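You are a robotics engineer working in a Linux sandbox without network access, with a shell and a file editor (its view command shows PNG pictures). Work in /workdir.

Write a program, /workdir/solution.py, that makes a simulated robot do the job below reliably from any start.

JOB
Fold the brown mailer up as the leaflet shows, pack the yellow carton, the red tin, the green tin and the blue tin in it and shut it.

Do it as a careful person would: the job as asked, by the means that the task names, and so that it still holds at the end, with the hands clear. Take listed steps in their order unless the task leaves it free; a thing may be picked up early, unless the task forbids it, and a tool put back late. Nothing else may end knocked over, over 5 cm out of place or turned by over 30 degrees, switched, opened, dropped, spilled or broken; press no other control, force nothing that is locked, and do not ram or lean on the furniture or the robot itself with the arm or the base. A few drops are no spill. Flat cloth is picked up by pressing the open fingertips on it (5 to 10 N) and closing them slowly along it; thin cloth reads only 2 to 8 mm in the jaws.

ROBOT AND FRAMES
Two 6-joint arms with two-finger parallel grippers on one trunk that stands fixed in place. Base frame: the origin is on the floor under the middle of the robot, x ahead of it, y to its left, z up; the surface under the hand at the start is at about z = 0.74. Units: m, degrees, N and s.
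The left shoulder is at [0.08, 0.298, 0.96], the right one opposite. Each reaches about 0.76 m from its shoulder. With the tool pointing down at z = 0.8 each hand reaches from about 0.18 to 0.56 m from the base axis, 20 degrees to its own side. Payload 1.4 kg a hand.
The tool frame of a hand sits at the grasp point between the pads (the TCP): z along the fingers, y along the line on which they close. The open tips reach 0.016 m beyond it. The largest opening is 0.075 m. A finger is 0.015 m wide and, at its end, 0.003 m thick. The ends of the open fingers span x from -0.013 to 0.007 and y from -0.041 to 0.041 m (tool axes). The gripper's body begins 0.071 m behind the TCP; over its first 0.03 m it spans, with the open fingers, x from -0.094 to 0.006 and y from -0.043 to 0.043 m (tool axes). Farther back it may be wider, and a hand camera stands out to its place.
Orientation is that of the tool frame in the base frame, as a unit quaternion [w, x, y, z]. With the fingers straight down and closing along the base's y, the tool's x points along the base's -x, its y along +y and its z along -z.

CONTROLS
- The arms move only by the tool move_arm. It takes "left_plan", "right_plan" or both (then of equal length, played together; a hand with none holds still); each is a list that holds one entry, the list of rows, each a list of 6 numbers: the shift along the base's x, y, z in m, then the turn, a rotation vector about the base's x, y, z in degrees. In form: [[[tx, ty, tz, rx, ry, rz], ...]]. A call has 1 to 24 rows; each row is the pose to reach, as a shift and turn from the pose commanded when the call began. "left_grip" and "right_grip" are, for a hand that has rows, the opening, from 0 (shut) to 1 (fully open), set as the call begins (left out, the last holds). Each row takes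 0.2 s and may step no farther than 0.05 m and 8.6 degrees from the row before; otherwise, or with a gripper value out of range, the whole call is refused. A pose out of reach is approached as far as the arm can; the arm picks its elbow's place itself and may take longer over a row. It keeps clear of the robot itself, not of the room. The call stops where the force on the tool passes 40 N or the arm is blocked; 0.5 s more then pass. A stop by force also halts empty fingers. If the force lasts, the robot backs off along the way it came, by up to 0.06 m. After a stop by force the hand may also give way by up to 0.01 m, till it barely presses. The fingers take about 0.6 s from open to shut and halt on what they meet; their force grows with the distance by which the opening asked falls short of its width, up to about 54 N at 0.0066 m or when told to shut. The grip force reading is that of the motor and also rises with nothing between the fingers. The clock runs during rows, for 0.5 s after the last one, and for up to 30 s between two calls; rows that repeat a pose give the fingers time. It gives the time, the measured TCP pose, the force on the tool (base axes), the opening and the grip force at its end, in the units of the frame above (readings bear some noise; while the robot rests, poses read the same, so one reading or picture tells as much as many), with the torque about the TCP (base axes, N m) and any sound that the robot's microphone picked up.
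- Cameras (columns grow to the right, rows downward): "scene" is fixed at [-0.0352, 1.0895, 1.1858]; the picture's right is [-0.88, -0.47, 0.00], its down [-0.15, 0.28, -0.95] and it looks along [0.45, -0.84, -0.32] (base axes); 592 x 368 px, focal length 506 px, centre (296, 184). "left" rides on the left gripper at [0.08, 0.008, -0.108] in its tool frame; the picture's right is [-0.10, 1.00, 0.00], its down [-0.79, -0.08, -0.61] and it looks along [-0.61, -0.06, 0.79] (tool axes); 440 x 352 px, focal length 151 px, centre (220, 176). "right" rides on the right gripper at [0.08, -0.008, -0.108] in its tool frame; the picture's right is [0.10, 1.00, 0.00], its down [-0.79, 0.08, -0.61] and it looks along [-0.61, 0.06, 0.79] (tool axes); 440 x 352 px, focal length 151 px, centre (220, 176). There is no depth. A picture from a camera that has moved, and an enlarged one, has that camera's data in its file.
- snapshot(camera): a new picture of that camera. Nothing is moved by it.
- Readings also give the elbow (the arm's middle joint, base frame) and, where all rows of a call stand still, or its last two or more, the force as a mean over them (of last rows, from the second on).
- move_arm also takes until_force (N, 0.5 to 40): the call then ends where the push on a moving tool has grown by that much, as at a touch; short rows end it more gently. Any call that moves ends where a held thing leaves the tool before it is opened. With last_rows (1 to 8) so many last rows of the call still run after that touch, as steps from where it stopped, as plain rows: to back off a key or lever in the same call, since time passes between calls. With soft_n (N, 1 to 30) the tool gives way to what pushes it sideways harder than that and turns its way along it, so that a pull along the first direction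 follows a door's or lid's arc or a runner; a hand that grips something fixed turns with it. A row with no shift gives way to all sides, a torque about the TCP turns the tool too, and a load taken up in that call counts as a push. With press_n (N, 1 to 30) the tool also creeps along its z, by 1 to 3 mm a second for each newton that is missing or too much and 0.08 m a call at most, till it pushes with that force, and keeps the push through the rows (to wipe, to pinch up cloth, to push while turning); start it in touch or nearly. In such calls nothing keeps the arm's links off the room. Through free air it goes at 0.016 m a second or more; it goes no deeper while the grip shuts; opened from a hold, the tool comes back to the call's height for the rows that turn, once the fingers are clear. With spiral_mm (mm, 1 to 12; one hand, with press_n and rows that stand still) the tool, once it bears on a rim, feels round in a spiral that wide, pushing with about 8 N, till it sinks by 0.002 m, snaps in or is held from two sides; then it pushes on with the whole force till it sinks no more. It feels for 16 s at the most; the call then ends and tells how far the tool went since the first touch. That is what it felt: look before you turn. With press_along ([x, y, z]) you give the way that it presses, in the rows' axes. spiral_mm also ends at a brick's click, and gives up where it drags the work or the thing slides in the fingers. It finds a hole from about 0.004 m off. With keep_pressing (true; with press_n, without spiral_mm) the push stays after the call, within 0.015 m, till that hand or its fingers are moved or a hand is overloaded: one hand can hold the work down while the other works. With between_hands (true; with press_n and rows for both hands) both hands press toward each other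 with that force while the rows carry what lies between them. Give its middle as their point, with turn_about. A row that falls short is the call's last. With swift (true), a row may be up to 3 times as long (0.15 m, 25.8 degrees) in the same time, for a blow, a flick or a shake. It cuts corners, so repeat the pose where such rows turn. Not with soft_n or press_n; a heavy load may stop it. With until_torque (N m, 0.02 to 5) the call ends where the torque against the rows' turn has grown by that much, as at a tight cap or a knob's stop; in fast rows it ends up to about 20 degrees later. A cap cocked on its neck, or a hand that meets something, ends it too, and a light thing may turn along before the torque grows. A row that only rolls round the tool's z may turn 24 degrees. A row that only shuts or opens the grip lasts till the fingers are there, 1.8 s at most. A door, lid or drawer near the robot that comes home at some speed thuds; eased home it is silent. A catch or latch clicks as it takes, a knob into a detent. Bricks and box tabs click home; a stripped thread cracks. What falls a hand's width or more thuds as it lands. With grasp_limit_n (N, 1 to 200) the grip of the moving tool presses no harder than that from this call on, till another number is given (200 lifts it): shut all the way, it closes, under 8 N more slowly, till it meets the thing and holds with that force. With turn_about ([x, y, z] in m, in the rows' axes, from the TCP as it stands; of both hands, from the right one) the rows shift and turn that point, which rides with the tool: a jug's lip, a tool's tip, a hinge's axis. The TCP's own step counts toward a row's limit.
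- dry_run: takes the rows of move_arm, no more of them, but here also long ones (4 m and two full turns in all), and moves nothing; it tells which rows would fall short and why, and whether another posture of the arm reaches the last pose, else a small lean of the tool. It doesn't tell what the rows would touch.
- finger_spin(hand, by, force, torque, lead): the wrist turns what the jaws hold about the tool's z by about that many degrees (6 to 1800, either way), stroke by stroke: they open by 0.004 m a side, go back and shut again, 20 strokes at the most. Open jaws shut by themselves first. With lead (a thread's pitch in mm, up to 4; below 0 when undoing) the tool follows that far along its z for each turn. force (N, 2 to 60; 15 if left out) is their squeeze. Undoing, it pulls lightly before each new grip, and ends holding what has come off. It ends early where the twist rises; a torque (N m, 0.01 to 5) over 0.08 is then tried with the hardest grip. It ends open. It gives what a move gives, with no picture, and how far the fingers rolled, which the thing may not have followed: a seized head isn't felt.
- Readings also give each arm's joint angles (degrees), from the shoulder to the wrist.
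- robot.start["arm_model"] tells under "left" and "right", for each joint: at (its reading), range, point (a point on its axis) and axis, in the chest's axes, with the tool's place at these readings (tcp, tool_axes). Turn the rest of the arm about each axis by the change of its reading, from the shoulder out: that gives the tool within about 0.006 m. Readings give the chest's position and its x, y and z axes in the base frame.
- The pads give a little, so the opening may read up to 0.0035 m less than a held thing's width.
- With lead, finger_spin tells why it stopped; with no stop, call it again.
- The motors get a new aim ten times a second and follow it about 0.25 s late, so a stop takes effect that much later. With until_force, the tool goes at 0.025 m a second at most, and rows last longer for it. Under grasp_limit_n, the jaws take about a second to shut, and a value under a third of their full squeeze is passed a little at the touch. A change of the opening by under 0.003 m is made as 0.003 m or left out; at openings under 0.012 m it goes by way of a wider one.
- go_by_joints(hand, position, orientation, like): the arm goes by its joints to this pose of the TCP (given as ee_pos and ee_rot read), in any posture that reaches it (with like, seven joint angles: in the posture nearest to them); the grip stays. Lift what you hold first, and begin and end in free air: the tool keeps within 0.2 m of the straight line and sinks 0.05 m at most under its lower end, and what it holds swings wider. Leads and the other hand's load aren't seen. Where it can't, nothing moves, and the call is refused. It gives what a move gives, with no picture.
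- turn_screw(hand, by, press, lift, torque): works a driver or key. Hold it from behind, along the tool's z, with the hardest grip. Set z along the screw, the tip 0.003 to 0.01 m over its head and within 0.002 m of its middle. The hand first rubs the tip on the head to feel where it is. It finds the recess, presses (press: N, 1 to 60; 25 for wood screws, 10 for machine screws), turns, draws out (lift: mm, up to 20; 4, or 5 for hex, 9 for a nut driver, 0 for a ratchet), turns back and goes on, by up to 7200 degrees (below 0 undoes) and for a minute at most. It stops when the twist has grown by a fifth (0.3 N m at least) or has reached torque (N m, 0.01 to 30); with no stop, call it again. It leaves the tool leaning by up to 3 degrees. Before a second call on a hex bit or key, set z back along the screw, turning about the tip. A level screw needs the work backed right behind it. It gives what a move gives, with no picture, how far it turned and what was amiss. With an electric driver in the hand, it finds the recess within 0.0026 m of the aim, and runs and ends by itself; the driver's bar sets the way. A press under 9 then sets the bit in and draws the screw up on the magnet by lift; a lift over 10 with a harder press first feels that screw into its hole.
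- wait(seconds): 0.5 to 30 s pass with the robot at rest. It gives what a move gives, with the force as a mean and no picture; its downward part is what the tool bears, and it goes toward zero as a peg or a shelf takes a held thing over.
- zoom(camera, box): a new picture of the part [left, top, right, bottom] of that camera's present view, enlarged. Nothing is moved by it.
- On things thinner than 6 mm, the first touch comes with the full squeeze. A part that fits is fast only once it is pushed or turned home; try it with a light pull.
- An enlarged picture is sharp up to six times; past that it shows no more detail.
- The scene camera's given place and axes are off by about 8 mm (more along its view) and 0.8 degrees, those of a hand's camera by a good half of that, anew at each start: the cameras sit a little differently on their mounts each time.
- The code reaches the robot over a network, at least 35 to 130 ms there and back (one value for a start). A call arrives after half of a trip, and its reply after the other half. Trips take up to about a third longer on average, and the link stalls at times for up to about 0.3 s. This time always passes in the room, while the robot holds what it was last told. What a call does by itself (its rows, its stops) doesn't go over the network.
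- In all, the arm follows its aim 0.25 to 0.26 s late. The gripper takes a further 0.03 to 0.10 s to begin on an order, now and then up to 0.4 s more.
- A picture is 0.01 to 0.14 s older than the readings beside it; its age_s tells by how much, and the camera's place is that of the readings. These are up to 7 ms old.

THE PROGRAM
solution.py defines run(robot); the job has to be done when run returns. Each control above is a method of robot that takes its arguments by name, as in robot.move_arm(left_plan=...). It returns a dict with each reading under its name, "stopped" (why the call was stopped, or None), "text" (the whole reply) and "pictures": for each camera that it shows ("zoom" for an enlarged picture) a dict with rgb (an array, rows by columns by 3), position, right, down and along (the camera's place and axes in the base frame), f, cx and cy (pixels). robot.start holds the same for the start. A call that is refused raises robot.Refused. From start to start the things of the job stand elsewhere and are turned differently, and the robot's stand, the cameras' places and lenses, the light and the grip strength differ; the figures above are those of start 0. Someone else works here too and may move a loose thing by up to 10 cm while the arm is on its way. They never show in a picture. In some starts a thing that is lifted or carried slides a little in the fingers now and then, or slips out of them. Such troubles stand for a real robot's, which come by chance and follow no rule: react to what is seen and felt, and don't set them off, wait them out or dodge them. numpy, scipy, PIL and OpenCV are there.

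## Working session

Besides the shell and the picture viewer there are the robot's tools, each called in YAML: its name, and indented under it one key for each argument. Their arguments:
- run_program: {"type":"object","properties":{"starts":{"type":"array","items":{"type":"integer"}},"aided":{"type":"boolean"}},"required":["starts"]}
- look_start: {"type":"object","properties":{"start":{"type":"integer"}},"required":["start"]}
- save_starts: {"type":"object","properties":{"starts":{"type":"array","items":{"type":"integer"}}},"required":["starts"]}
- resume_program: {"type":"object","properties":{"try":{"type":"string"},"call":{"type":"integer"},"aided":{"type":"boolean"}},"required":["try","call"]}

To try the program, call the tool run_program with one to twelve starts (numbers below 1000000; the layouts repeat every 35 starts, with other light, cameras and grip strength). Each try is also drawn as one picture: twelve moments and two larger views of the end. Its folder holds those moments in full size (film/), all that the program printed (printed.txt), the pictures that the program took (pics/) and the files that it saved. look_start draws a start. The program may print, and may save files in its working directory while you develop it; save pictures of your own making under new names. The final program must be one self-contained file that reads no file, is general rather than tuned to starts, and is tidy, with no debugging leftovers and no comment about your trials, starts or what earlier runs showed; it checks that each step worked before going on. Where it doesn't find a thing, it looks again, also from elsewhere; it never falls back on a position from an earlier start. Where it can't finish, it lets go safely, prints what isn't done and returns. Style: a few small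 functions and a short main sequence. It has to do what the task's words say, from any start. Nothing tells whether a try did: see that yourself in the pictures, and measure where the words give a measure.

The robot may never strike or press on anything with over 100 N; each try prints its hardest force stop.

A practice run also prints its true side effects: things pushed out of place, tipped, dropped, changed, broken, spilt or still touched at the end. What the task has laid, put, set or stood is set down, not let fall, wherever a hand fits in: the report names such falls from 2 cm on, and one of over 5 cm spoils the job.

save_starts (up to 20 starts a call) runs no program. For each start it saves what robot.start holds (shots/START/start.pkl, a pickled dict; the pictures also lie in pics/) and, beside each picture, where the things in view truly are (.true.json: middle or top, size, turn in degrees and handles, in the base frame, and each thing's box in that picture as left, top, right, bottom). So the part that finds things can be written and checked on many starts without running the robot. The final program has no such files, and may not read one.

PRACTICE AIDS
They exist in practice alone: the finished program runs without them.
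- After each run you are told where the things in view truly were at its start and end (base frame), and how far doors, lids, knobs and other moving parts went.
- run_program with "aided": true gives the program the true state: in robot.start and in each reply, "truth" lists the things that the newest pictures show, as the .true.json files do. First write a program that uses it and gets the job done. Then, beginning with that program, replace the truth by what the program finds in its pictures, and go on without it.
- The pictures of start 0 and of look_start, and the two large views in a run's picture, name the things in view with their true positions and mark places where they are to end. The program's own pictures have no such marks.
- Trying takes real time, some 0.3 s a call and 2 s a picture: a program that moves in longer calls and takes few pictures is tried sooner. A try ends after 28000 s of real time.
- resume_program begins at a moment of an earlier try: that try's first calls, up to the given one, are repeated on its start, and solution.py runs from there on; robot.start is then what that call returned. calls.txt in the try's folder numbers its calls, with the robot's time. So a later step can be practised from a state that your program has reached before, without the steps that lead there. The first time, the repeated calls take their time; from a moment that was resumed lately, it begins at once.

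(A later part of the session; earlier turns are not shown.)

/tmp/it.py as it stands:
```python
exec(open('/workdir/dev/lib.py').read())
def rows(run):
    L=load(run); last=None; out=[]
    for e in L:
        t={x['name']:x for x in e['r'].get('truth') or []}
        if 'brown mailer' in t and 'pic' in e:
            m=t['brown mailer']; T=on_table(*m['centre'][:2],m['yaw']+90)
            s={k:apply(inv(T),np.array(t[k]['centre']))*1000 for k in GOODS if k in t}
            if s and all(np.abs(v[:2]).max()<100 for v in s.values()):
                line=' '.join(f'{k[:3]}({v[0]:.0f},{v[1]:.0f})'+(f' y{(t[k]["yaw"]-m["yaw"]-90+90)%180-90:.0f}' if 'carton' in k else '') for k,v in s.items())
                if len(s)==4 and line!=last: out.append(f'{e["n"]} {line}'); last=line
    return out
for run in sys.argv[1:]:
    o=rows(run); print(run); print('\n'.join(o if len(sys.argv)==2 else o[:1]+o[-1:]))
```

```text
truly, parts that move: brown mailer left front ear turns from 90 (shut) to 0 (open) degrees: -0 at the start, -42.4 to 151.9 on the way, 89.6 at the end; brown mailer front wall turns from 90 (shut) to 0 (open) degrees: 0 at the start, 0 to 150.4 on the way, 89.2 at the end; brown mailer left outer wall turns from 90 (shut) to 0 (open) degrees: 0 at the start, -0.2 to 91.5 on the way, 89.6 at the end; brown mailer left wall top turns from 90 (shut) to 0 (open) degrees: 0 at the start, -1.7 to 90.1 on the way, 86 at the end; brown mailer right front ear turns from 90 (shut) to 0 (open) degrees: -0 at the start, -22.2 to 151.4 on the way, 89.6 at the end; brown mailer left inner wall turns from 90 (shut) to 0 (open) degrees: 0 at the start, 0 to 111.4 on the way, 93.4 at the end; brown mailer right outer wall turns from 90 (shut) to 0 (open) degrees: 0 at the start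, -0.2 to 90.4 on the way, 89.6 at the end; brown mailer right wall top turns from 90 (shut) to 0 (open) degrees: 0 at the start, 0 to 99.4 on the way, 92 at the end
!!! NOT DONE fold the right wing 1195
!!! NOT DONE fold the right wing 1239
end 1334 real 2207 cpu 210

start 54: the program ran to its end; ended at 2269 s after 1208 calls; force stops 1, the hardest at 40 N; side effects: none; picture: runs/101_start54/film.png
truly, at the start (base frame, m): brown mailer middle [0.439, -0.025, 0.741], turned -106.0 degrees; yellow carton middle [0.516, -0.301, 0.751], turned 102.0 degrees; brown mailer inside top [0.443, -0.026, 0.743], turned -106.0 degrees; red tin middle [0.448, 0.313, 0.75], turned 35.0 degrees; green tin middle [0.438, 0.482, 0.75], turned -42.0 degrees; blue tin middle [0.317, -0.322, 0.75], turned 8.0 degrees; brown mailer right front ear middle [0.313, -0.123, 0.741], turned to -0.0 degrees (shut 90.0, open 0.0); brown mailer right outer wall middle [0.402, -0.156, 0.741], turned to 0.0 degrees (shut 90.0, open 0.0); brown mailer right wall top middle [0.393, -0.19, 0.741], turned to 0.0 degrees (shut 90.0, open 0.0); brown mailer right inner wall middle [0.383, -0.224, 0.741], turned to 0.0 degrees (shut 90.0, open 0.0); brown mailer front wall middle [0.347, 0.001, 0.741], turned to 0.0 degrees (shut 90.0, open 0.0); brown mailer right back ear middle [0.496, -0.175, 0.741], turned to 0.0 degrees (shut 90.0, open 0.0); brown mailer back wall middle [0.532, -0.051, 0.741], turned to -0.0 degrees (shut 90.0, open 0.0); brown mailer left front ear middle [0.382, 0.125, 0.741], turned to -0.0 degrees (shut 90.0, open 0.0); brown mailer left outer wall middle [0.476, 0.106, 0.741], turned to 0.0 degrees (shut 90.0, open 0.0); brown mailer right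 lid wing middle [0.593, -0.189, 0.741], turned to 0.0 degrees (shut 90.0, open 0.0)
truly, at the end (base frame, m): brown mailer middle [0.355, -0.03, 0.741], turned -131.0 degrees; brown mailer right wall top middle [0.289, -0.106, 0.806], turned to 92.6 degrees (shut 90.0, open 0.0); brown mailer left wall top middle [0.42, 0.046, 0.806], turned to 91.1 degrees (shut 90.0, open 0.0); brown mailer left front ear middle [0.393, 0.069, 0.773], turned to 89.6 degrees (shut 90.0, open 0.0); brown mailer front wall middle [0.306, 0.012, 0.774], turned to 89.2 degrees (shut 90.0, open 0.0); brown mailer tuck flap middle [0.308, 0.01, 0.773], turned to 88.7 degrees (shut 90.0, open 0.0); brown mailer right lid wing middle [0.295, -0.099, 0.78], turned to 92.5 degrees (shut 90.0, open 0.0); brown mailer right outer wall middle [0.287, -0.108, 0.774], turned to 89.6 degrees (shut 90.0, open 0.0); brown mailer right inner wall middle [0.292, -0.103, 0.774], turned to 86.8 degrees (shut 90.0, open 0.0); brown mailer lid middle [0.355, -0.03, 0.804], turned to 90.9 degrees (shut 90.0, open 0.0); brown mailer left lid wing middle [0.414, 0.039, 0.78], turned to 92.2 degrees (shut 90.0, open 0.0); brown mailer left inner wall middle [0.418, 0.043, 0.774], turned to 88.3 degrees (shut 90.0, open 0.0); brown mailer left outer wall middle [0.422, 0.049, 0.774], turned to 89.6 degrees (shut 90.0, open 0.0); brown mailer back wall middle [0.403, -0.071, 0.774], turned to 91.2 degrees (shut 90.0, open 0.0)
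truly, parts that move: brown mailer right front ear turns from 90 (shut) to 0 (open) degrees: -0 at the start, -23.3 to 146.5 on the way, 89.6 at the end; brown mailer right outer wall turns from 90 (shut) to 0 (open) degrees: 0 at the start, -0.2 to 90.4 on the way, 89.6 at the end; brown mailer right wall top turns from 90 (shut) to 0 (open) degrees: 0 at the start, -0.2 to 99.4 on the way, 92.6 at the end; brown mailer right inner wall turns from 90 (shut) to 0 (open) degrees: 0 at the start, -0.1 to 108.8 on the way, 86.8 at the end; brown mailer front wall turns from 90 (shut) to 0 (open) degrees: 0 at the start, 0 to 150.8 on the way, 89.2 at the end; brown mailer right back ear turns from 90 (shut) to 0 (open) degrees: 0 at the start, -27.8 to 154.1 on the way, 89.6 at the end; brown mailer back wall turns from 90 (shut) to 0 (open) degrees: -0 at the start, -0.3 to 147.9 on the way, 91.2 at the end; brown mailer left front ear turns from 90 (shut) to 0 (open) degrees: -0 at the start, -44.2 to 145 on the way, 89.6 at the end
STOP 166 stopped in row 1 (right hand): the force on the tool passed its limit at 40 N (th
!!! withdraw right Failed('a hand bumped into something')
!!! NOT DONE pry up the right wing 173
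end 1208 real 2363 cpu 337
```

```bash
cd /workdir; python3 /tmp/it.py $(ls runs | grep ^101) | awk 'NR%3!=2' | paste - -; for r in runs/101_*; do echo "$r: $(grep -hE 'STOP|thud|!!!|REACH' $r/notes.txt | sed -E 's/stopped in row [0-9]+ //; s/; the commanded pose.*(follow|shove|press|take|pull|squeeze|raise|roll|lower|let)/ \1/' | cut -c1-130)"; done
```

```text
101_start105	1225 yel(-11,-59) y-4 red(24,25) gre(-29,59) blu(-32,-4)
101_start43	1232 yel(-9,-60) y0 red(21,23) gre(-24,54) blu(-28,-7)
101_start44	1339 yel(-11,-59) y2 red(23,26) gre(-26,56) blu(-28,-4)
101_start45	1287 yel(-9,-59) y1 red(25,25) gre(-24,55) blu(-29,-3)
101_start46	1251 yel(-7,-61) y1 red(25,24) gre(-24,53) blu(-26,-6)
101_start47	1240 yel(-14,-57) y0 red(21,23) gre(-31,56) blu(-33,-2)
101_start48	1266 yel(-10,-60) y0 red(23,24) gre(-28,54) blu(-27,-5)
101_start49	1473 yel(-11,-58) y1 red(21,26) gre(-23,57) blu(-28,-2)
101_start50	1217 yel(-10,-58) y-1 red(24,27) gre(-25,58) blu(-26,-3)
101_start52	1270 yel(-13,-58) y1 red(25,25) gre(-27,56) blu(-26,-2)
101_start53	1332 yel(-5,-58) y0 red(23,27) gre(-28,55) blu(-26,-4)
101_start54	1206 yel(-4,-59) y-1 red(23,25) gre(-25,54) blu(-28,-4)
runs/101_start105: 
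runs/101_start43:    !!! no plan
   !!! NOT DONE pry up the front 242
runs/101_start44:    !!! NOT DONE pry up the front 239
   STOP 291 (right hand): the force on the tool passed its limit at 40 N (the readings are from after the stop); the commande shov
   !!! withdraw left Failed('a hand bumped into something')
   !!! NOT DONE fold up the front wall 300
   STOP 554 (right hand): the force on the tool passed its limit at 43 N (the readings are from after the stop); the commande pry_
   !!! withdraw right Failed('a hand bumped into something')
   !!! NOT DONE pry up the right inner 562
   STOP 962 (right hand): the held thing left the tool roll_side<do
   STOP 1057 (left hand): the held thing left the tool take_item<move_item<pack
runs/101_start45:    !!! NOT DONE pry up the front 239
   STOP 757 (left hand): the held thing left the tool roll_side<do
   STOP 916 (right hand): the held thing left the tool roll_side<do
runs/101_start46:    !!! NOT DONE lift the lid 248
   STOP 716 (left hand): the held thing left the tool roll_side<do
runs/101_start47:    !!! NOT DONE pry up the front 236
   !!! NOT DONE pry up the front 261
runs/101_start48:    !!! NOT DONE pry up the front 239
   STOP 474 (left hand): the held thing left the tool; the commanded pose is now the measured one pry_up<do<attempt
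runs/101_start49:    STOP 229 (right hand): the force on the tool passed its limit at 40 N (the readings are from after the stop); the commande pry_
   !!! withdraw right Failed('a hand bumped into something')
   !!! NOT DONE pry up the right wing 236
   !!! NOT DONE pry up the front 289
   STOP 303 (right hand): the force on the tool passed its limit at 40 N (the readings are from after the stop); the commande pry_
   !!! withdraw right Failed('a hand bumped into something')
   !!! NOT DONE pry up the front 310
   !!! NOT DONE roll over the right side 1024
   !!! NOT DONE roll over the right side 1083
runs/101_start50:    STOP 856 (right hand): the held thing left the tool roll_side<do
runs/101_start52: 
runs/101_start53:    !!! NOT DONE fold the right wing 1195
   !!! NOT DONE fold the right wing 1239
runs/101_start54:    STOP 166 (right hand): the force on the tool passed its limit at 40 N (the readings are from after the stop); the commande pry_
   !!! withdraw right Failed('a hand bumped into something')
   !!! NOT DONE pry up the right wing 173
```

View /workdir/runs/101_start53/film.png

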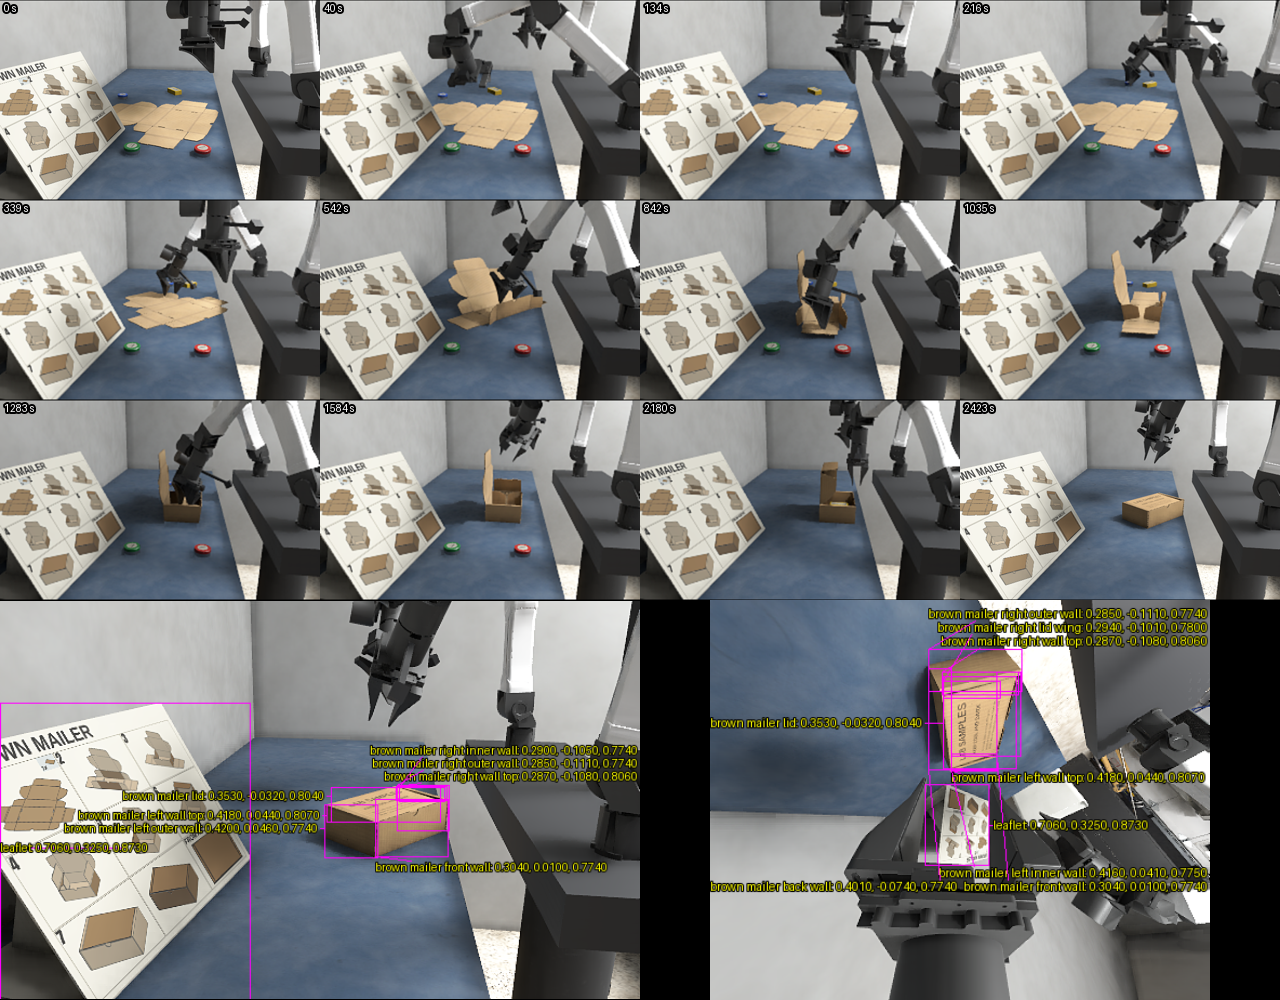

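```bash
cd /workdir; awk '/== 10[0-9][0-9] |== 11|== 12/{p=1} p' runs/101_start53/notes.txt | sed -n '/fold the tuck/,$p' | cut -c1-170 | grep -v "approach<\|take<"; echo; sed -n '/raise the right side/,/move yellow/p' runs/101_start49/notes.txt | cut -c1-190 | grep -v "approach<\|take<"; echo; grep -A8 -B4 "STOP 1057" runs/101_start44/notes.txt | cut -c1-170; grep -E "^105[4-9] " runs/101_start44/trace.txt | cut -c1-150
```

```text
== 1035 fold the tuck right 12/3  (real 1763, waited 1178)
   [1073] inspect<do [360.5 -69.   -2.1] err [-2.5  3.  -0.1] n898 s0.005 lid=-4 tuck=49(60) LW=2(0) RW=-4(-2) RI=90(86)
== 1073 crimp the tuck left 6  (real 1838, waited 1249)
   [1103] inspect<do [339.5 -71.1   0. ] err [-2.5  1.9  0. ] n949 s0.004 lid=-0(0) tuck=85(83) LW=-1(0) RW=-2(-2)
== 1103 fold the left wing left 9/4  (real 1874, waited 1283)
   [1149] inspect<do [337.1 -71.7  -0.2] err [-2.9  2.3 -0.2] n958 s0.008 LW=85(93) RW=-5(-1)
== 1149 fold the right wing right 12/5  (real 1942, waited 1346)
   [1195] inspect<do [335.5 -71.4  -0.3] err [-2.5  1.6 -0.3] n938 s0.007 LW=94(93) RW=72(89)
   !!! NOT DONE fold the right wing 1195
== 1195 fold the right wing right 10/4  (real 2021, waited 1420)
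   [1239] inspect<do [335.  -71.8  -0.7] err [-3.   1.2  0.3] n899 s0.005 LW=97(93) LT=90(86) RW=73(91)
   !!! NOT DONE fold the right wing 1239
== 1239 fold the right wing right 10/4  (real 2080, waited 1475)
   [1282] inspect<do [335.5 -71.6  -0.6] err [-2.5  1.4  0.4] n957 s0.008 LW=93(93) LT=90(86) RW=100(93)
== 1282 bring [360. -30. -40.]  (real 2134, waited 1527)
   [1307] inspect<bring [359.1 -32.4 -39.7] err [-1.9  1.6  0.3] n950 s0.004 LT=90(86)
== 1307 shut the lid right 10  (real 2162, waited 1553)
   [1334] inspect<do [350.8 -31.  -40.2] err [-2.2  1.   0.8] n932 s0.003 lid=88 tuck=90 LW=93(93) LT=90(86) RW=92(92)
== end 1334 real 2207 waited 1595 cpu 210

== 926 raise the right side right 6/2  (real 1893, waited 1038)
   [965] inspect<do [381.7 -79.   -1.4] err [-4.3  0.  -0.4] n829 s0.004 LW=-1(0) LI=90(86) RW=-3(-2) RO=49 RT=49(55) RI=24(18)
== 965 roll over the right side right -1/4  (real 1945, waited 1084)
   [1024] inspect<do [384.8 -80.5  -1.7] err [-4.2  0.5 -0.7] n964 s0.004 LW=-2(0) LI=90(86) RFE=90 RBE=90 RW=-4(-2) RO=92 RT=75(70) RI=90
   !!! NOT DONE roll over the right side 1024
== 1024 roll over the right side right -3/4  (real 2039, waited 1175)
   [1083] inspect<do [385.7 -81.2  -1.9] err [-4.3 -1.2 -0.9] n958 s0.003 LW=-1(0) RFE=90(90) RBE=90(90) RW=-3(-2) RO=92(90) RT=75(70) RI=90(109)
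   !!! NOT DONE roll over the right side 1083
== 1083 roll over the right side right -1/3  (real 2118, waited 1249)
   SOUND 1111 heard: click, click squeeze_side<roll_side<do
   [1139] inspect<do [386.5 -81.3  -2.2] err [-4.5 -0.3 -0.2] n936 s0.003 LW=0(0) LI=90(86) RFE=90 RBE=90 RW=-3(-2) RO=93(90) RT=75(94) RI=90
== 1139 move yellow carton [ 382.4 -519.4   45.6] -> [ 376.3 -138.9   -2.2]  (real 2186, waited 1315)

   [1044] located red tin [423.9 -51.7   5.9] err [ 5.9 -4.7] z 0.753 tilt 0
== 1044 move green tin [392.2 386.1   0.8] -> [373.7 -20.9   1. ]  (real 1806, waited 1229)
   plan left 12 6 [ 0.2  0.  -1. ] [ 0.2  0.1 -1. ]
   [1049] located green tin [391.3 385.1  -1.8] err [ 7.3 -1.9] z 0.750 tilt 0
   STOP 1057 stopped in row 6 (left hand): the held thing left the tool; the commanded pose is now the measured one take_item<move_item<pack
   [1067] located green tin [381.3 426.7   0.7] err [10.3 -1.3] z 0.750 tilt 0
   plan left 12 6 [ 0.2  0.  -1. ] [ 0.2  0.1 -1. ]
   [1071] located green tin [378.8 426.8   4.2] err [ 7.8 -1.2] z 0.750 tilt 0
   [1090] located green tin [373.1 -21.2  -5.3] err [ 4.1 -3.2] z 0.753 tilt 0
== 1090 move blue tin [ 464.3 -517.9   -4.9] -> [374.8 -79.9   1. ]  (real 1858, waited 1274)
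   plan right 12 5 [ 0.2 -0.  -1. ] [ 0.2  0.  -1. ]
   [1096] located blue tin [ 465.8 -518.4   -3.3] err [ 1.8 -5.4] z 0.750 tilt 0
   [1116] located blue tin [372.8 -79.7  -3. ] err [ 2.8 -3.7] z 0.753 tilt 0
1054 l n5 tip[ -0.2 460.3  13.1] miss[ 0.5 -0.4  0.3] F[-0.2  0.   2.8] gap 70.4 lead[ 0.1 -0.4  0.5 -0.7 -0.   0.7] lower<take_item<move_item
1055 l n3 tip[ -1.5 461.2   6.2] miss[-0.8  0.5 -0.7] F[-0.4 -0.9  1.7] gap 70.4 lead[ 0.1 -0.3  0.3 -0.4  0.1  0.6] lower<take_item<move_item
1056 l n6 tip[ -0.9 460.9   5.4] miss[-0.1  0.2 -1.5] F[ 0.5 -0.5 -0.3] gap 47.0 lead[ 0.1 -0.3  0.3 -0.4  0.1  0.6] take_item<move_item<pack
1057 l n6 tip[ -0.9 460.7  64.4] miss[0. 0. 0.] F[ 1.5  1.3 -2.9] gap 41.0 lead[0. 0. 0. 0. 0. 0.] take_item<move_item<pack
1059 l n26 tip[-24.7  54.1  87.9] miss[0.6 0.2 0.4] F[ 0.  -0.8  2.2] gap 0.0 lead[0. 0. 0. 0. 0. 0.] travel<move_item<pack
```

```bash
cd /workdir; cat src/80_folding.py
```

```text
# ---------------------------------------------------------------- the strokes that fold the walls

def pry_ways(cell, arm, name, width, alongs, best):
    """Ways to pinch a flat panel between its edge and the card behind its crease, and to roll it up."""
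    mailer, strokes = cell.mailer.folded({name: 0}), []
    out, axis = mailer.way(name, PANELS[name].out), mailer.way(name, PANELS[name].axis)
    for roll in (50, 42, 36, 30):
        rolls, ways = np.linspace(-1.5, roll, 5), []
        for along, lean, sign, cost in choices(alongs, near(0, 8, 5, 2), {1: 0, -1: 0}):
            point = mailer.point(name, along, width - 0.069, CARD / 2)
            start = touch(rot(out, lean) @ axes(-Z, np.cross(sign * out, -Z)), point, Z, TIP - sign * 0.0355 * Y)
            if cell.borne(point + FULL_GAP * out):
                ways.append((cost + abs(best - roll) / 2, [turn_about(point, axis, a) @ start for a in rolls]))
        shapes = [mailer.folded({name: max(a, 0) * 1.1}) for a in rolls]
        strokes += rank(cell, arm, ways, shapes, FULL_GAP, list(PANELS), depth=0.02)
    return strokes


def pry_up(cell, stroke, force):
    """Give a flat panel a lasting bend, so that a finger fits under it."""
    approach(cell, stroke, Z)
    arm, roll = stroke.arm, offset(*stroke.tools[[0, -1]])[3:]
    out = unit(np.cross(Z, roll))
    inward = -np.sign(stroke.tools[0][:3, 1] @ out) * Y
    press_down(cell, arm, stroke.tools[0], force)
    start, arm.lead, arm.push_at = arm.tool, np.zeros(6), TIP + 0.02 * inward
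    cell.follow(arm, [start], rest=1)
    cell.follow(arm, [start], grip=0.05, rest=5, grasp_limit_n=0.65 * force)
    start, gap, arm.push = arm.tool, arm.gap, -24 * Z
    pivot = apply(start, TIP + gap / 2 * inward)
    for share in (0.25, 0.5, 0.75, 1, 0.5):
        R, arm.push_at = rot(roll, share * np.linalg.norm(roll)) @ start[:3, :3], TIP + arm.gap / 2 * inward
        cell.follow(arm, [pose(pivot + (gap - arm.gap) / 2 * out - R @ arm.push_at, R)], pace=0.006)
    arm.slacken()
    cell.follow(arm, [arm.aim, moved(arm.aim, 0.002 * Z)], grip=FULL_GAP, rest=2, grasp_limit_n=200)
    let_go(cell, arm, -0.04 * arm.tool[:3, 2])


def lay_on(shape, name, turn, along, out):
    """The pose in which the shut fingers touch a panel's outer face, with their tips as near as may be to this point."""
    normal = -shape.way(name, Z)
    tool = touch(shape.place[:3, :3] @ turn, shape.point(name, along, out, -CARD / 2), normal)
    balls = hand_balls(0)[:2 * len(FINGER)]
    local = apply(inv(shape.frames[name]) @ tool, balls[:, :3])
    return moved(tool, normal * (local[:, 2] + balls[:, 3])[PANELS[name].beyond(local) < 0.001].max(initial=0))


def skim(mailer, turn, u, v):
    """The pose with the fingertips just clear of the table at this place."""
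    return touch(mailer.place[:3, :3] @ turn, apply(mailer.place, [u, v, 0.003]), Z)


def front_wall_ways(cell, arm):
    """Ways to slip the shut fingers under the front wall's edge, and to carry it up and over."""
    mailer, rest = cell.mailer, cell.mailer.angles['front']
    bends = [rest, rest, *np.linspace(rest + 10, 130, 7), 143, 154]
    shapes = [mailer.folded({'front': bend}) for bend in bends]
    edge = apply(inv(mailer.place), mailer.point('front', 0, 0.0646))[0]
    ways = []
    for along, lean, turned, spin, cost in choices(near(arm.side * 0.045, 0.03, 1, 1), near(52, 6, 2, 2.5), near(0, 12, 3, 1.5),
                                                   {0: 0, 180: 0}):
        turns = [leaning(np.interp(bend, (60, 138), (lean, 35)), 180 + turned, spin) for bend in bends]
        path = [lay_on(shape, 'front', turn, along, 0.0646 - min(bend / 2000, 0.018)) for shape, turn, bend in zip(shapes, turns, bends)]
        entry = ([skim(mailer, turns[0], edge + u, along) for u in (-0.008, min(rest / 2500, 0.012))] if rest < 45
                 else [moved(path[0], mailer.way('front', -air * Z)) for air in (0.012, 0.004)])
        ways.append((cost, entry + path[2:]))
    return rank(cell, arm, ways, shapes, touched=['front'], depth=0.075, count=3)


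def lid_lift_ways(cell, arm):
    """Ways to slip the shut fingers under a wing from the side, up to its root, and to lift the lid by it."""
    mailer, side = cell.mailer, arm.side
    shapes = [mailer.folded({'back': bend, 'lid': 0.15 * bend}) for bend in (0, 0, 0, 15, 35, 60, 88)]
    ways = []
    for lean, turned, cost in choices(near(55, 5, 1, 2), near(0, 12, 2, 1.5)):
        turn = leaning(lean, side * (90 + turned), 90 - 90 * side)
        entry = [skim(mailer, turn, 0.195, side * v) for v in (0.156, 0.12, 0.088)]
        ways.append((cost, entry + [moved(entry[2], shape.point('lid', 0, 0.0664) - shapes[0].point('lid', 0, 0.0664))
                                    for shape in shapes[3:]]))
    return rank(cell, arm, ways, shapes, touched=['lid', 'back'], ignored=[arm.name + ' wing'], count=3)


def back_wall_ways(cell, arm):
    """Ways to bring the shut fingers behind the half-raised lid from the side, and to fold the back wall far over."""
    mailer, side, rest = cell.mailer, arm.side, cell.mailer.angles['back']
    bends = [rest, rest, *np.linspace(rest + 8, 154, 8)]
    shapes = [mailer.folded({'back': bend, 'lid': 4 if bend > rest else min(mailer.angles['lid'], 0)}) for bend in bends]
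    ways = []
    for lean, toward, spin, cost in choices(near(52, 6, 1, 0), near(65, 15, 3, 0), near(0, 30, 6, 0)):
        path = [lay_on(shape, 'lid', leaning(np.interp(bend, (90, 154), (lean, 28)), side * toward, spin), side * 0.073, 0.018)
                for shape, bend in zip(shapes, bends)]
        aside = [moved(path[0], mailer.way('lid', [0, side * v, -0.008])) for v in (0.05, 0)]
        ways.append((cost, aside + path[2:]))
    return rank(cell, arm, ways, shapes, touched=['lid', 'back', arm.name + ' wing'], count=3, depth=0.04)


def ear_ways(cell, arm, end, far):
    """Ways to push an ear round its crease with the shut fingertips, low down and from the side."""
    mailer, name, sign = cell.mailer, f'{arm.name} {end} ear', -1 if end == 'front' else 1
    rest = mailer.angles[name]
    bends = [rest - 11, rest, *np.linspace(rest + 20, far, int((far - rest) / 26) + 1)]
    shapes, steps = [mailer.folded({name: bend}) for bend in bends], []
    for shape, bend in zip(shapes, bends):
        best, ways = np.interp(bend, (0, 140), (58, 105)), []
        for lean, toward, spin, cost in choices(near(46, 8, 2, 0.7), near(best, 13, 2, 0.7), near(0, 20, 9, 0)):
            tool = lay_on(shape, name, leaning(lean, arm.side * (90 - sign * (90 - toward)), spin), -sign * 0.019, 0.04)
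            air = -apply(inv(shape.frames[name]) @ tool, TIP)[2]
            ways.append((cost + (500 if bend < 50 else 150) * max(air - 0.008, 0), tool))
        steps.append(ways)
    return chain(cell, arm, steps, shapes[1:2] + shapes[1:], touched=[name], depth=0.06)


def upright_ways(cell, arm):
    return EarPress().ways(cell, arm, [cell.mailer])


def draw_upright(cell, hold):
    EarPress().take(cell, hold)
    cell.robot.wait(seconds=20)
    EarPress().leave(cell, hold.arm)


def sweep(cell, stroke, free, back, most=0.5, way=None, lag=0.03, seconds=9):
    """Play a stroke whose first poses meet no load, stay at its end while the crease sets, and go some poses back."""
    approach(cell, stroke, way)
    arm, tools = stroke.arm, stroke.tools
    cell.follow(arm, tools[:free], pace=0.006)
    cell.shove(arm, [*tools[free:], tools[-1]], most, lag)
    cell.robot.wait(seconds=seconds)
    arm.slacken()
    cell.follow(arm, tools[::-1][1:back + 1])
    let_go(cell, arm, -0.06 * arm.tool[:3, 2])


def flap_ways(cell, arm, name, points, far, rest):
    """Ways to pinch a wing or the tuck at one of these points of the blank, to turn it to the far angles, and back to rest."""
    mailer = cell.mailer
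    shapes = [mailer] + [mailer.folded({hinge: np.interp(step, (0, 4, 6), (mailer.angles[hinge], far[hinge], rest[hinge])) for hinge in far})
                         for step in range(7)]
    ways = []
    for (u, v), slant, sign, cost in choices(points, near(45, 15, 4, 0.5), {1: 0, -1: 0}):
        z = rot(Z, slant * arm.side) @ -X
        R = axes(z, np.cross(sign * Z, z))
        grip = pose([u, v * arm.side, CARD / 2] - R @ TIP, R)
        ways.append((cost, [mailer.frames[name] @ grip @ pose(-0.037 * Z)] + [shape.frames[name] @ grip for shape in shapes[1:]]))
    return rank(cell, arm, ways, shapes, [0.03, 0.03] + [0.003] * 6, ignored=[name], count=4)


def turn_flap(cell, stroke):
    approach(cell, stroke)
    arm, tools = stroke.arm, stroke.tools
    cell.follow(arm, tools[1:2], rest=1)
    cell.follow(arm, tools[1:2], grip=0, rest=4, grasp_limit_n=40)
    cell.shove(arm, tools[2:6], 0.5)
    cell.robot.wait(seconds=8)
    cell.shove(arm, tools[6:], 0.5)
    let_go(cell, arm, -0.05 * arm.tool[:3, 2], 0.03)


# Raising a side, step by step: the angles of its outer, top and inner creases, how far from the inner crease the
# fingertips touch, the hand's lean, and its push (N). The fingers let it spring back once, to set on near the crease.
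RAISE = [(4, 2, 38, 0.036, 54, 0), (13, 6, 46, 0.036, 54, 0), (26, 9, 48, 0.037, 52, 0), (48, 8, 40, 0.04, 48, 0), (72, 6, 32, 0.043, 44, 0),
         (28, 2, 22, 0.009, 54, 0), (58, 4, 24, 0.009, 44, 0), (80, 5, 28, 0.009, 35, 0), (90, 8, 36, 0.009, 30, 4),
         (90, 25, 38, 0.009, 26, 10), (90, 50, 40, 0.009, 20, 14), (90, 75, 42, 0.009, 14, 14), (90, 90, 45, 0.009, 10, 12)]
# Rolling it over with the jaws astride: the same, but with the air at the outer fingertip in place of a push.
ROLL = [(68, 62, 28, 0.044, 36, 0.014), (80, 60, 27, 0.044, 36, 0.001), (90, 60, 27, 0.044, 30, 0), (90, 72, 34, 0.044, 25, 0),
        (90, 80, 42, 0.044, 21, 0), (90, 85, 52, 0.048, 16, 0), (90, 87, 63, 0.053, 10, 0), (90, 87, 74, 0.058, 2, 0),
        (90, 90, 90, 0.058, 0, 0)]


def side_angles(side, outer, top, inner):
    return {side + ' outer': outer, side + ' top': top, side + ' inner': inner}


def side_shape(mailer, side, outer, top, inner):
    ears = {f'{side} {end} ear': max(mailer.angles[f'{side} {end} ear'], outer) for end in ('front', 'back')}
    return mailer.folded(side_angles(side, outer, top, inner) | ears | {'back': 90})


def rank_side(cell, arm, ways, shapes, gaps=0):
    return rank(cell, arm, ways, shapes, gaps, [arm.name + ' inner'], depth=0.075, count=3,
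                ignored=[f'{arm.name} {part}' for part in ('outer', 'top', 'front ear', 'back ear')])


def side_raise_ways(cell, arm):
    """Ways to slip the shut fingers under an inner wall, to raise the side, and to bend its narrow top over the ears."""
    mailer, name = cell.mailer, arm.name + ' inner'
    shapes = [side_shape(mailer, arm.name, *step[:3]) for step in RAISE]
    edge, ways = max(abs(apply(inv(mailer.place), mailer.point(name, 0, 0.0633))[1]), 0.23), []
    for along, pitch, cost in side_choices():
        turns = [side_turn(arm, step[4], pitch * (1 - step[4] / 54)) for step in RAISE]
        ways.append((cost, [skim(mailer, turns[0], along, arm.side * (edge + v)) for v in (0.008, -0.012)]
                     + [lay_on(shape, name, turn, along, step[3]) for shape, turn, step in zip(shapes, turns, RAISE)]))
    return rank_side(cell, arm, ways, [mailer, mailer.folded({'back': 90})] + shapes)


def raise_side(cell, stroke):
    approach(cell, stroke, Z)
    arm, tools = stroke.arm, stroke.tools
    cell.follow(arm, tools[[0, 0, 1]], pace=0.006)
    for tool, shape, (*_, force) in zip(tools[2:], stroke.shapes[2:], RAISE):
        arm.push = force * shape.way(arm.name + ' inner', Z)
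        cell.shove(arm, [tool], 0.6, rest=1)
    cell.robot.wait(seconds=5)
    arm.slacken()
    out = cell.mailer.way('base', arm.side * Y)
    cell.follow(arm, [moved(arm.aim, rise * Z + way * out) for rise, way in ((0, 0), (0.012, 0.01), (0.02, 0.04), (0.04, 0.06))])


def side_roll_ways(cell, arm):
    """Ways to roll a raised side's inner wall down with one finger while the other bears on the outer wall, and to squeeze."""
    mailer, inner, outer = cell.mailer, arm.name + ' inner', arm.name + ' outer'
    first = np.minimum([mailer.angles[name] for name in side_angles(arm.name, 0, 0, 0)], ROLL[0][:3])
    shapes = [side_shape(mailer, arm.name, *step[:3]) for step in [first, *ROLL]]
    ways = []
    for along, pitch, cost in side_choices():
        path, gaps = [], []
        for shape, (*_, radius, lean, air) in zip(shapes, [(0.044, 38, 0.05), *ROLL]):
            R = mailer.place[:3, :3] @ side_turn(arm, lean, pitch)
            point, outward = shape.point(inner, along, radius, -CARD / 2), -shape.way(outer, Z)
            gap = (shape.point(outer, 0, 0, -CARD / 2 - air) - point) @ outward / abs(R[:, 1] @ outward)
            gaps.append(min(gap, FULL_GAP))
            path.append(pose(point - R @ (TIP - arm.side * gaps[-1] / 2 * Y), R))
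        ways.append((cost, [moved(path[0], -0.008 * mailer.way(inner, Z))] + path[1:]))
    return rank_side(cell, arm, ways, shapes, gaps)


def squeeze_side(cell, stroke):
    """Squeeze a rolled side flat, rocking so that the tabs ride over the floor, and wipe them down into their slots."""
    arm, tool = stroke.arm, stroke.tools[-1]
    foot = apply(tool, TIP + arm.side * stroke.gaps[-1] / 2 * Y)
    for lean in (0, 9, -2, 8, -2, 7, -2, 6):
        if arm.gap > 0.0115:
            R = tool[:3, :3] @ rot(X, arm.side * lean)
            cell.follow(arm, [pose(foot - R @ (TIP + arm.side * (arm.gap / 2 - 0.002) * Y), R)], pace=0.004, grip=0, rest=3, grasp_limit_n=28)
    cell.follow(arm, [tool], grip=0, rest=5, grasp_limit_n=40)
    if not 0.006 < arm.gap < 0.0105:
        return False
    cell.follow(arm, [tool], grip=arm.gap + 0.0005, rest=4, grasp_limit_n=200)
    arm.push = -10 * Z
    cell.follow(arm, [moved(tool, -0.004 * Z)], pace=0.002, rest=2)
    return True


def roll_side(cell, stroke):
    """Roll the side over and squeeze it, and then press on its ridge to send the tabs home."""
    approach(cell, stroke)
    arm, steps = stroke.arm, list(zip(stroke.tools, stroke.gaps))
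    for tool, gap in steps[1:-1]:
        cell.shove(arm, [tool], 0.4, grip=gap, grasp_limit_n=15)
    if not squeeze_side(cell, stroke):
        for tool, gap in steps[-2:1:-1]:
            cell.follow(arm, [tool], grip=gap, grasp_limit_n=200)
        raise Failed('the side does not lie flat')
    let_go(cell, arm, 0.08 * Z, 0.03)
    along = apply(inv(stroke.place) @ stroke.tools[-1], TIP)[0]
    for across in (0.098, 0.095):
        ridge = touch(stroke.tools[-1][:3, :3], apply(stroke.place, [along, arm.side * across, 0.068]), Z)
        cell.follow(arm, [moved(ridge, 0.015 * Z)], grip=0, rest=4)
        cell.follow(arm, [moved(ridge, 0.004 * Z)], rest=1)
        cell.settle(arm)
        press_down(cell, arm, ridge, 24)
        let_go(cell, arm, (offset(arm.tool, ridge)[2] + 0.018) * Z)
```

```bash
cd /workdir; f(){ awk -v a=$2 -v b=$3 '$1>=a && $1<=b' runs/$1/trace.txt | sed -E 's/lead\[[^]]*\] //' | cut -c1-135; echo; }; f 101_start49 990 1019; f 101_start49 1104 1134
```

```text
990 r n2 tip[-24.1 -87.5  18.1] miss[ 0.  -1.  -0.5] F[-2.6 -1.8  3.5] gap 36.4 shove<roll_side<do
991 r n2 tip[-24.1 -91.1  12.3] miss[ 0.7 -0.8  0.3] F[-2.9 -2.9  7.1] gap 28.4 shove<roll_side<do
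992 r n4 tip[-24.5 -92.   10.9] miss[0.5 0.3 2.4] F[-0.9 -4.2 19.9] gap 26.3 squeeze_side<roll_side<do
993 r n6 tip[-24.2 -95.9  10.6] miss[ 1.1 -2.2  0.4] F[-2.2 -4.4 16.6] gap 17.3 squeeze_side<roll_side<do
994 r n7 tip[ -23.8 -100.8    9.3] miss[ 1.  -2.8  1. ] F[ 2.6 -1.9 13.9] gap 8.6 squeeze_side<roll_side<do
995 r n6 tip[ -23.3 -102.1    9.3] miss[ 1.6 -2.1  0.7] F[ 1.1  0.9 12.4] gap 8.6 squeeze_side<roll_side<do
996 r n5 tip[ -22.6 -102.    10.1] miss[ 2.2 -2.   1.6] F[-0.6 -0.3 -0.3] gap 8.6 squeeze_side<roll_side<do
997 r n5 tip[ -29.3 -101.5    2.8] miss[-4.1 -1.6 -1.6] F[-0.3 -1.  15.7] gap 10.4 squeeze_side<roll_side<do
998 r n4 tip[ -29.3 -109.3    3.1] miss[-0.2 -7.4  0.2] F[-1.6 -3.6 13.4] gap 29.9 let_go<roll_side<do
999 r n7 tip[ -30.1 -105.3   79.2] miss[-0.8 -3.8 -3.6] F[-0.5 -0.3 -2.9] gap 30.2 let_go<roll_side<do
1000 r n5 tip[ -27.2 -102.3   81.8] miss[-2.2 -4.3 -3.1] F[ 3.6  1.1 -0.3] gap 0.0 roll_side<do<do
1001 r n3 tip[ -27.  -100.9   72.3] miss[-2.  -3.  -1.6] F[-0.2 -0.9  1.9] gap 0.0 roll_side<do<do
1002 r n2 tip[-26.2 -97.6  72.5] miss[-1.2  0.4 -1.4] F[-1.4 -1.2  0.1] gap 0.0 settle<roll_side<do
1003 r n2 tip[-24.9 -97.5  73.3] miss[ 0.1  0.4 -0.6] F[-2.5 -2.4 -0.8] gap 0.0 settle<roll_side<do
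1004 r n3 tip[-26.  -98.6  70.1] miss[-1.  -0.6  1.2] F[-0.5 -0.2  9.4] gap 0.0 press_down<roll_side<do
1005 r n2 tip[-26.4 -98.2  69.7] miss[-1.2 -0.1 -0.2] F[-3.7 -1.3 10.5] gap 0.0 press_down<roll_side<do
1006 r n2 tip[-27.  -98.   69.2] miss[-1.9  0.  -0.5] F[ 0.6 -1.7 15.5] gap 0.0 press_down<roll_side<do
1007 r n2 tip[-28.9 -99.7  67.4] miss[-3.8 -1.5 -2.2] F[-0.8 -0.3 23.4] gap 0.0 press_down<roll_side<do
1008 r n3 tip[ -30.7 -100.8   84. ] miss[-1.8 -1.1 -3.9] F[-2.  -0.2 -1.4] gap 0.0 let_go<roll_side<do
1009 r n5 tip[-27.3 -96.2  82.8] miss[-2.2 -1.2 -2.1] F[ 0.1 -1.2  1.3] gap 0.0 roll_side<do<do
1010 r n3 tip[-27.3 -96.   72.3] miss[-2.2 -1.  -1.6] F[-0.6 -0.3  1.6] gap 0.0 roll_side<do<do
1011 r n2 tip[-26.4 -95.6  72.9] miss[-1.3 -0.6 -1. ] F[ 1.9  0.3 -0.5] gap 0.0 settle<roll_side<do
1012 r n2 tip[-25.1 -95.   73.4] miss[-0.1 -0.  -0.6] F[-2.  -0.9  1. ] gap 0.0 settle<roll_side<do
1013 r n3 tip[-24.9 -95.9  68.9] miss[ 0.1 -0.9 -0. ] F[-0.5  0.   1.7] gap 0.0 press_down<roll_side<do
1014 r n2 tip[-26.3 -95.2  66.9] miss[-1.2 -0.2 -3. ] F[2.3 1.4 0.1] gap 0.0 press_down<roll_side<do
1015 r n2 tip[-28.3 -95.1  62.7] miss[-3.1 -0.1 -4.2] F[0.7 0.4 3. ] gap 0.0 press_down<roll_side<do
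1016 r n2 tip[-30.8 -95.4  59.1] miss[-5.3 -0.3 -7.7] F[0.1 2.7 4.5] gap 0.0 press_down<roll_side<do
1017 r n3 tip[-32.  -96.3  83.1] miss[-1.  -1.  -4.6] F[-0.5  0.2 -2.9] gap 0.0 let_go<roll_side<do
1018 l n4 tip[-67.2  35.   34.1] miss[-1.3  0.2 -1. ] F[ 3.5 -2.2 -0.8] gap 30.2 let_go<leave<do
1019 l n6 tip[-66.4  34.2 107.7] miss[-0.6 -0.7 -2.4] F[ 0.4 -1.  -3.3] gap 30.2 let_go<leave<do

1104 r n2 tip[-22.6 -84.1  35.8] miss[ 0.2 -2.6 -1.1] F[-4.1 -3.8  3.3] gap 48.2 shove<roll_side<do
1105 r n2 tip[-23.2 -86.5  26.5] miss[ 0.2 -2.9 -0.6] F[-4.1 -2.3  2.3] gap 42.5 shove<roll_side<do
1106 r n2 tip[-24.2 -89.2  17.3] miss[-0.  -2.5 -1.3] F[ 0.5 -1.7  3.2] gap 34.6 shove<roll_side<do
1107 r n2 tip[-24.5 -92.9  11.7] miss[ 0.3 -2.5 -0.3] F[-3.1 -3.2  2.7] gap 26.3 shove<roll_side<do
1108 r n5 tip[ -25.5 -100.7    8.5] miss[-0.8 -6.8  0. ] F[-4.4 -6.   6.9] gap 8.6 squeeze_side<roll_side<do
1109 r n6 tip[ -25.2 -102.     8.5] miss[-0.2 -2.1 -0. ] F[3.5 0.1 7.2] gap 8.6 squeeze_side<roll_side<do
1110 r n5 tip[ -24.9 -102.1    8.9] miss[-0.  -2.   0.3] F[-0.1  0.4  1. ] gap 9.4 squeeze_side<roll_side<do
1111 r n5 tip[ -27.2 -102.1    2.9] miss[-2.2 -2.2 -1.6] F[ 0.2  0.4 10.7] gap 9.4 squeeze_side<roll_side<do
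1112 r n4 tip[ -27.2 -111.3    3.7] miss[-0.3 -8.8  0.8] F[ 1.  -1.1 11.6] gap 30.2 let_go<roll_side<do
1113 r n7 tip[ -28.8 -105.5   78.4] miss[-1.6 -3.4 -4.5] F[ 0.3  0.  -2.2] gap 30.6 let_go<roll_side<do
1114 r n5 tip[ -27.2 -101.4   81.3] miss[-2.2 -3.4 -3.6] F[ 0.5 -0.5 -2.6] gap 0.0 roll_side<do<do
1115 r n3 tip[ -27.5 -101.1   72.2] miss[-2.5 -3.  -1.7] F[ 0.2 -0.7  1.3] gap 0.0 roll_side<do<do
1116 r n2 tip[-25.5 -98.   72.7] miss[-0.4 -0.  -1.2] F[-4.  -2.1  0. ] gap 0.0 settle<roll_side<do
1117 r n2 tip[-24.7 -97.8  73.4] miss[ 0.4  0.2 -0.5] F[-1.5 -1.3 -0.8] gap 0.0 settle<roll_side<do
1118 r n3 tip[-26.2 -98.3  69.3] miss[-1.1 -0.3  0.3] F[2.2 1.  4.6] gap 0.0 press_down<roll_side<do
1119 r n2 tip[-25.8 -99.2  69.2] miss[-0.7 -1.3 -0.7] F[-3.2 -0.4  5.2] gap 0.0 press_down<roll_side<do
1120 r n2 tip[-26.7 -98.6  67.8] miss[-1.6 -0.5 -1.4] F[-1.8 -1.1 13.6] gap 0.0 press_down<roll_side<do
1121 r n2 tip[-27.7 -98.9  66.3] miss[-2.5 -0.8 -2.8] F[ 1.1  0.4 20.7] gap 0.0 press_down<roll_side<do
1122 r n3 tip[ -28.6 -100.7   83.2] miss[-0.8 -1.8 -4.6] F[ 0.2  0.  -2.4] gap 0.0 let_go<roll_side<do
1123 r n5 tip[-27.5 -96.9  81.8] miss[-2.4 -1.9 -3. ] F[ 1.9 -0.5 -1.2] gap 0.0 roll_side<do<do
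1124 r n3 tip[-27.2 -96.6  72.4] miss[-2.1 -1.7 -1.4] F[ 0.4 -0.7  1.6] gap 0.0 roll_side<do<do
1125 r n2 tip[-25.9 -94.6  72.9] miss[-0.8  0.4 -1. ] F[ 1.1 -1.  -0.4] gap 0.0 settle<roll_side<do
1126 r n2 tip[-24.9 -95.1  72.8] miss[ 0.1 -0.1 -1.2] F[2.1 2.3 0.2] gap 0.0 settle<roll_side<do
1127 r n2 tip[-25.1 -95.6  73.5] miss[-0.1 -0.6 -0.4] F[ 3.8  0.9 -1.4] gap 0.0 settle<roll_side<do
1128 r n3 tip[-26.6 -96.2  68.9] miss[-1.6 -1.1  0. ] F[-1.9 -1.6  1.5] gap 0.0 press_down<roll_side<do
1129 r n2 tip[-28.4 -97.6  67.7] miss[-3.3 -2.4 -2.2] F[-0.3  0.3  1.5] gap 0.0 press_down<roll_side<do
1130 r n2 tip[-29.6 -97.4  65.8] miss[-4.4 -2.  -1.8] F[0.2 0.8 9.9] gap 0.0 press_down<roll_side<do
1131 r n2 tip[-30.1 -97.7  64.5] miss[-5.  -2.3 -3.1] F[ 2.1  0.5 18.9] gap 0.0 press_down<roll_side<do
1132 r n3 tip[-32.9 -99.4  84.1] miss[-2.6 -1.7 -3.7] F[ 0.7  1.  -3. ] gap 0.0 let_go<roll_side<do
1133 l n4 tip[-67.4  66.2  31.6] miss[-2.1  0.8 -1.9] F[ 2.  -2.2 -2.1] gap 30.2 let_go<leave<do
1134 l n6 tip[-66.4  64.9 106.1] miss[-1.1 -0.5 -2.4] F[-2.2  1.9 -3.2] gap 30.2 let_go<leave<do
```

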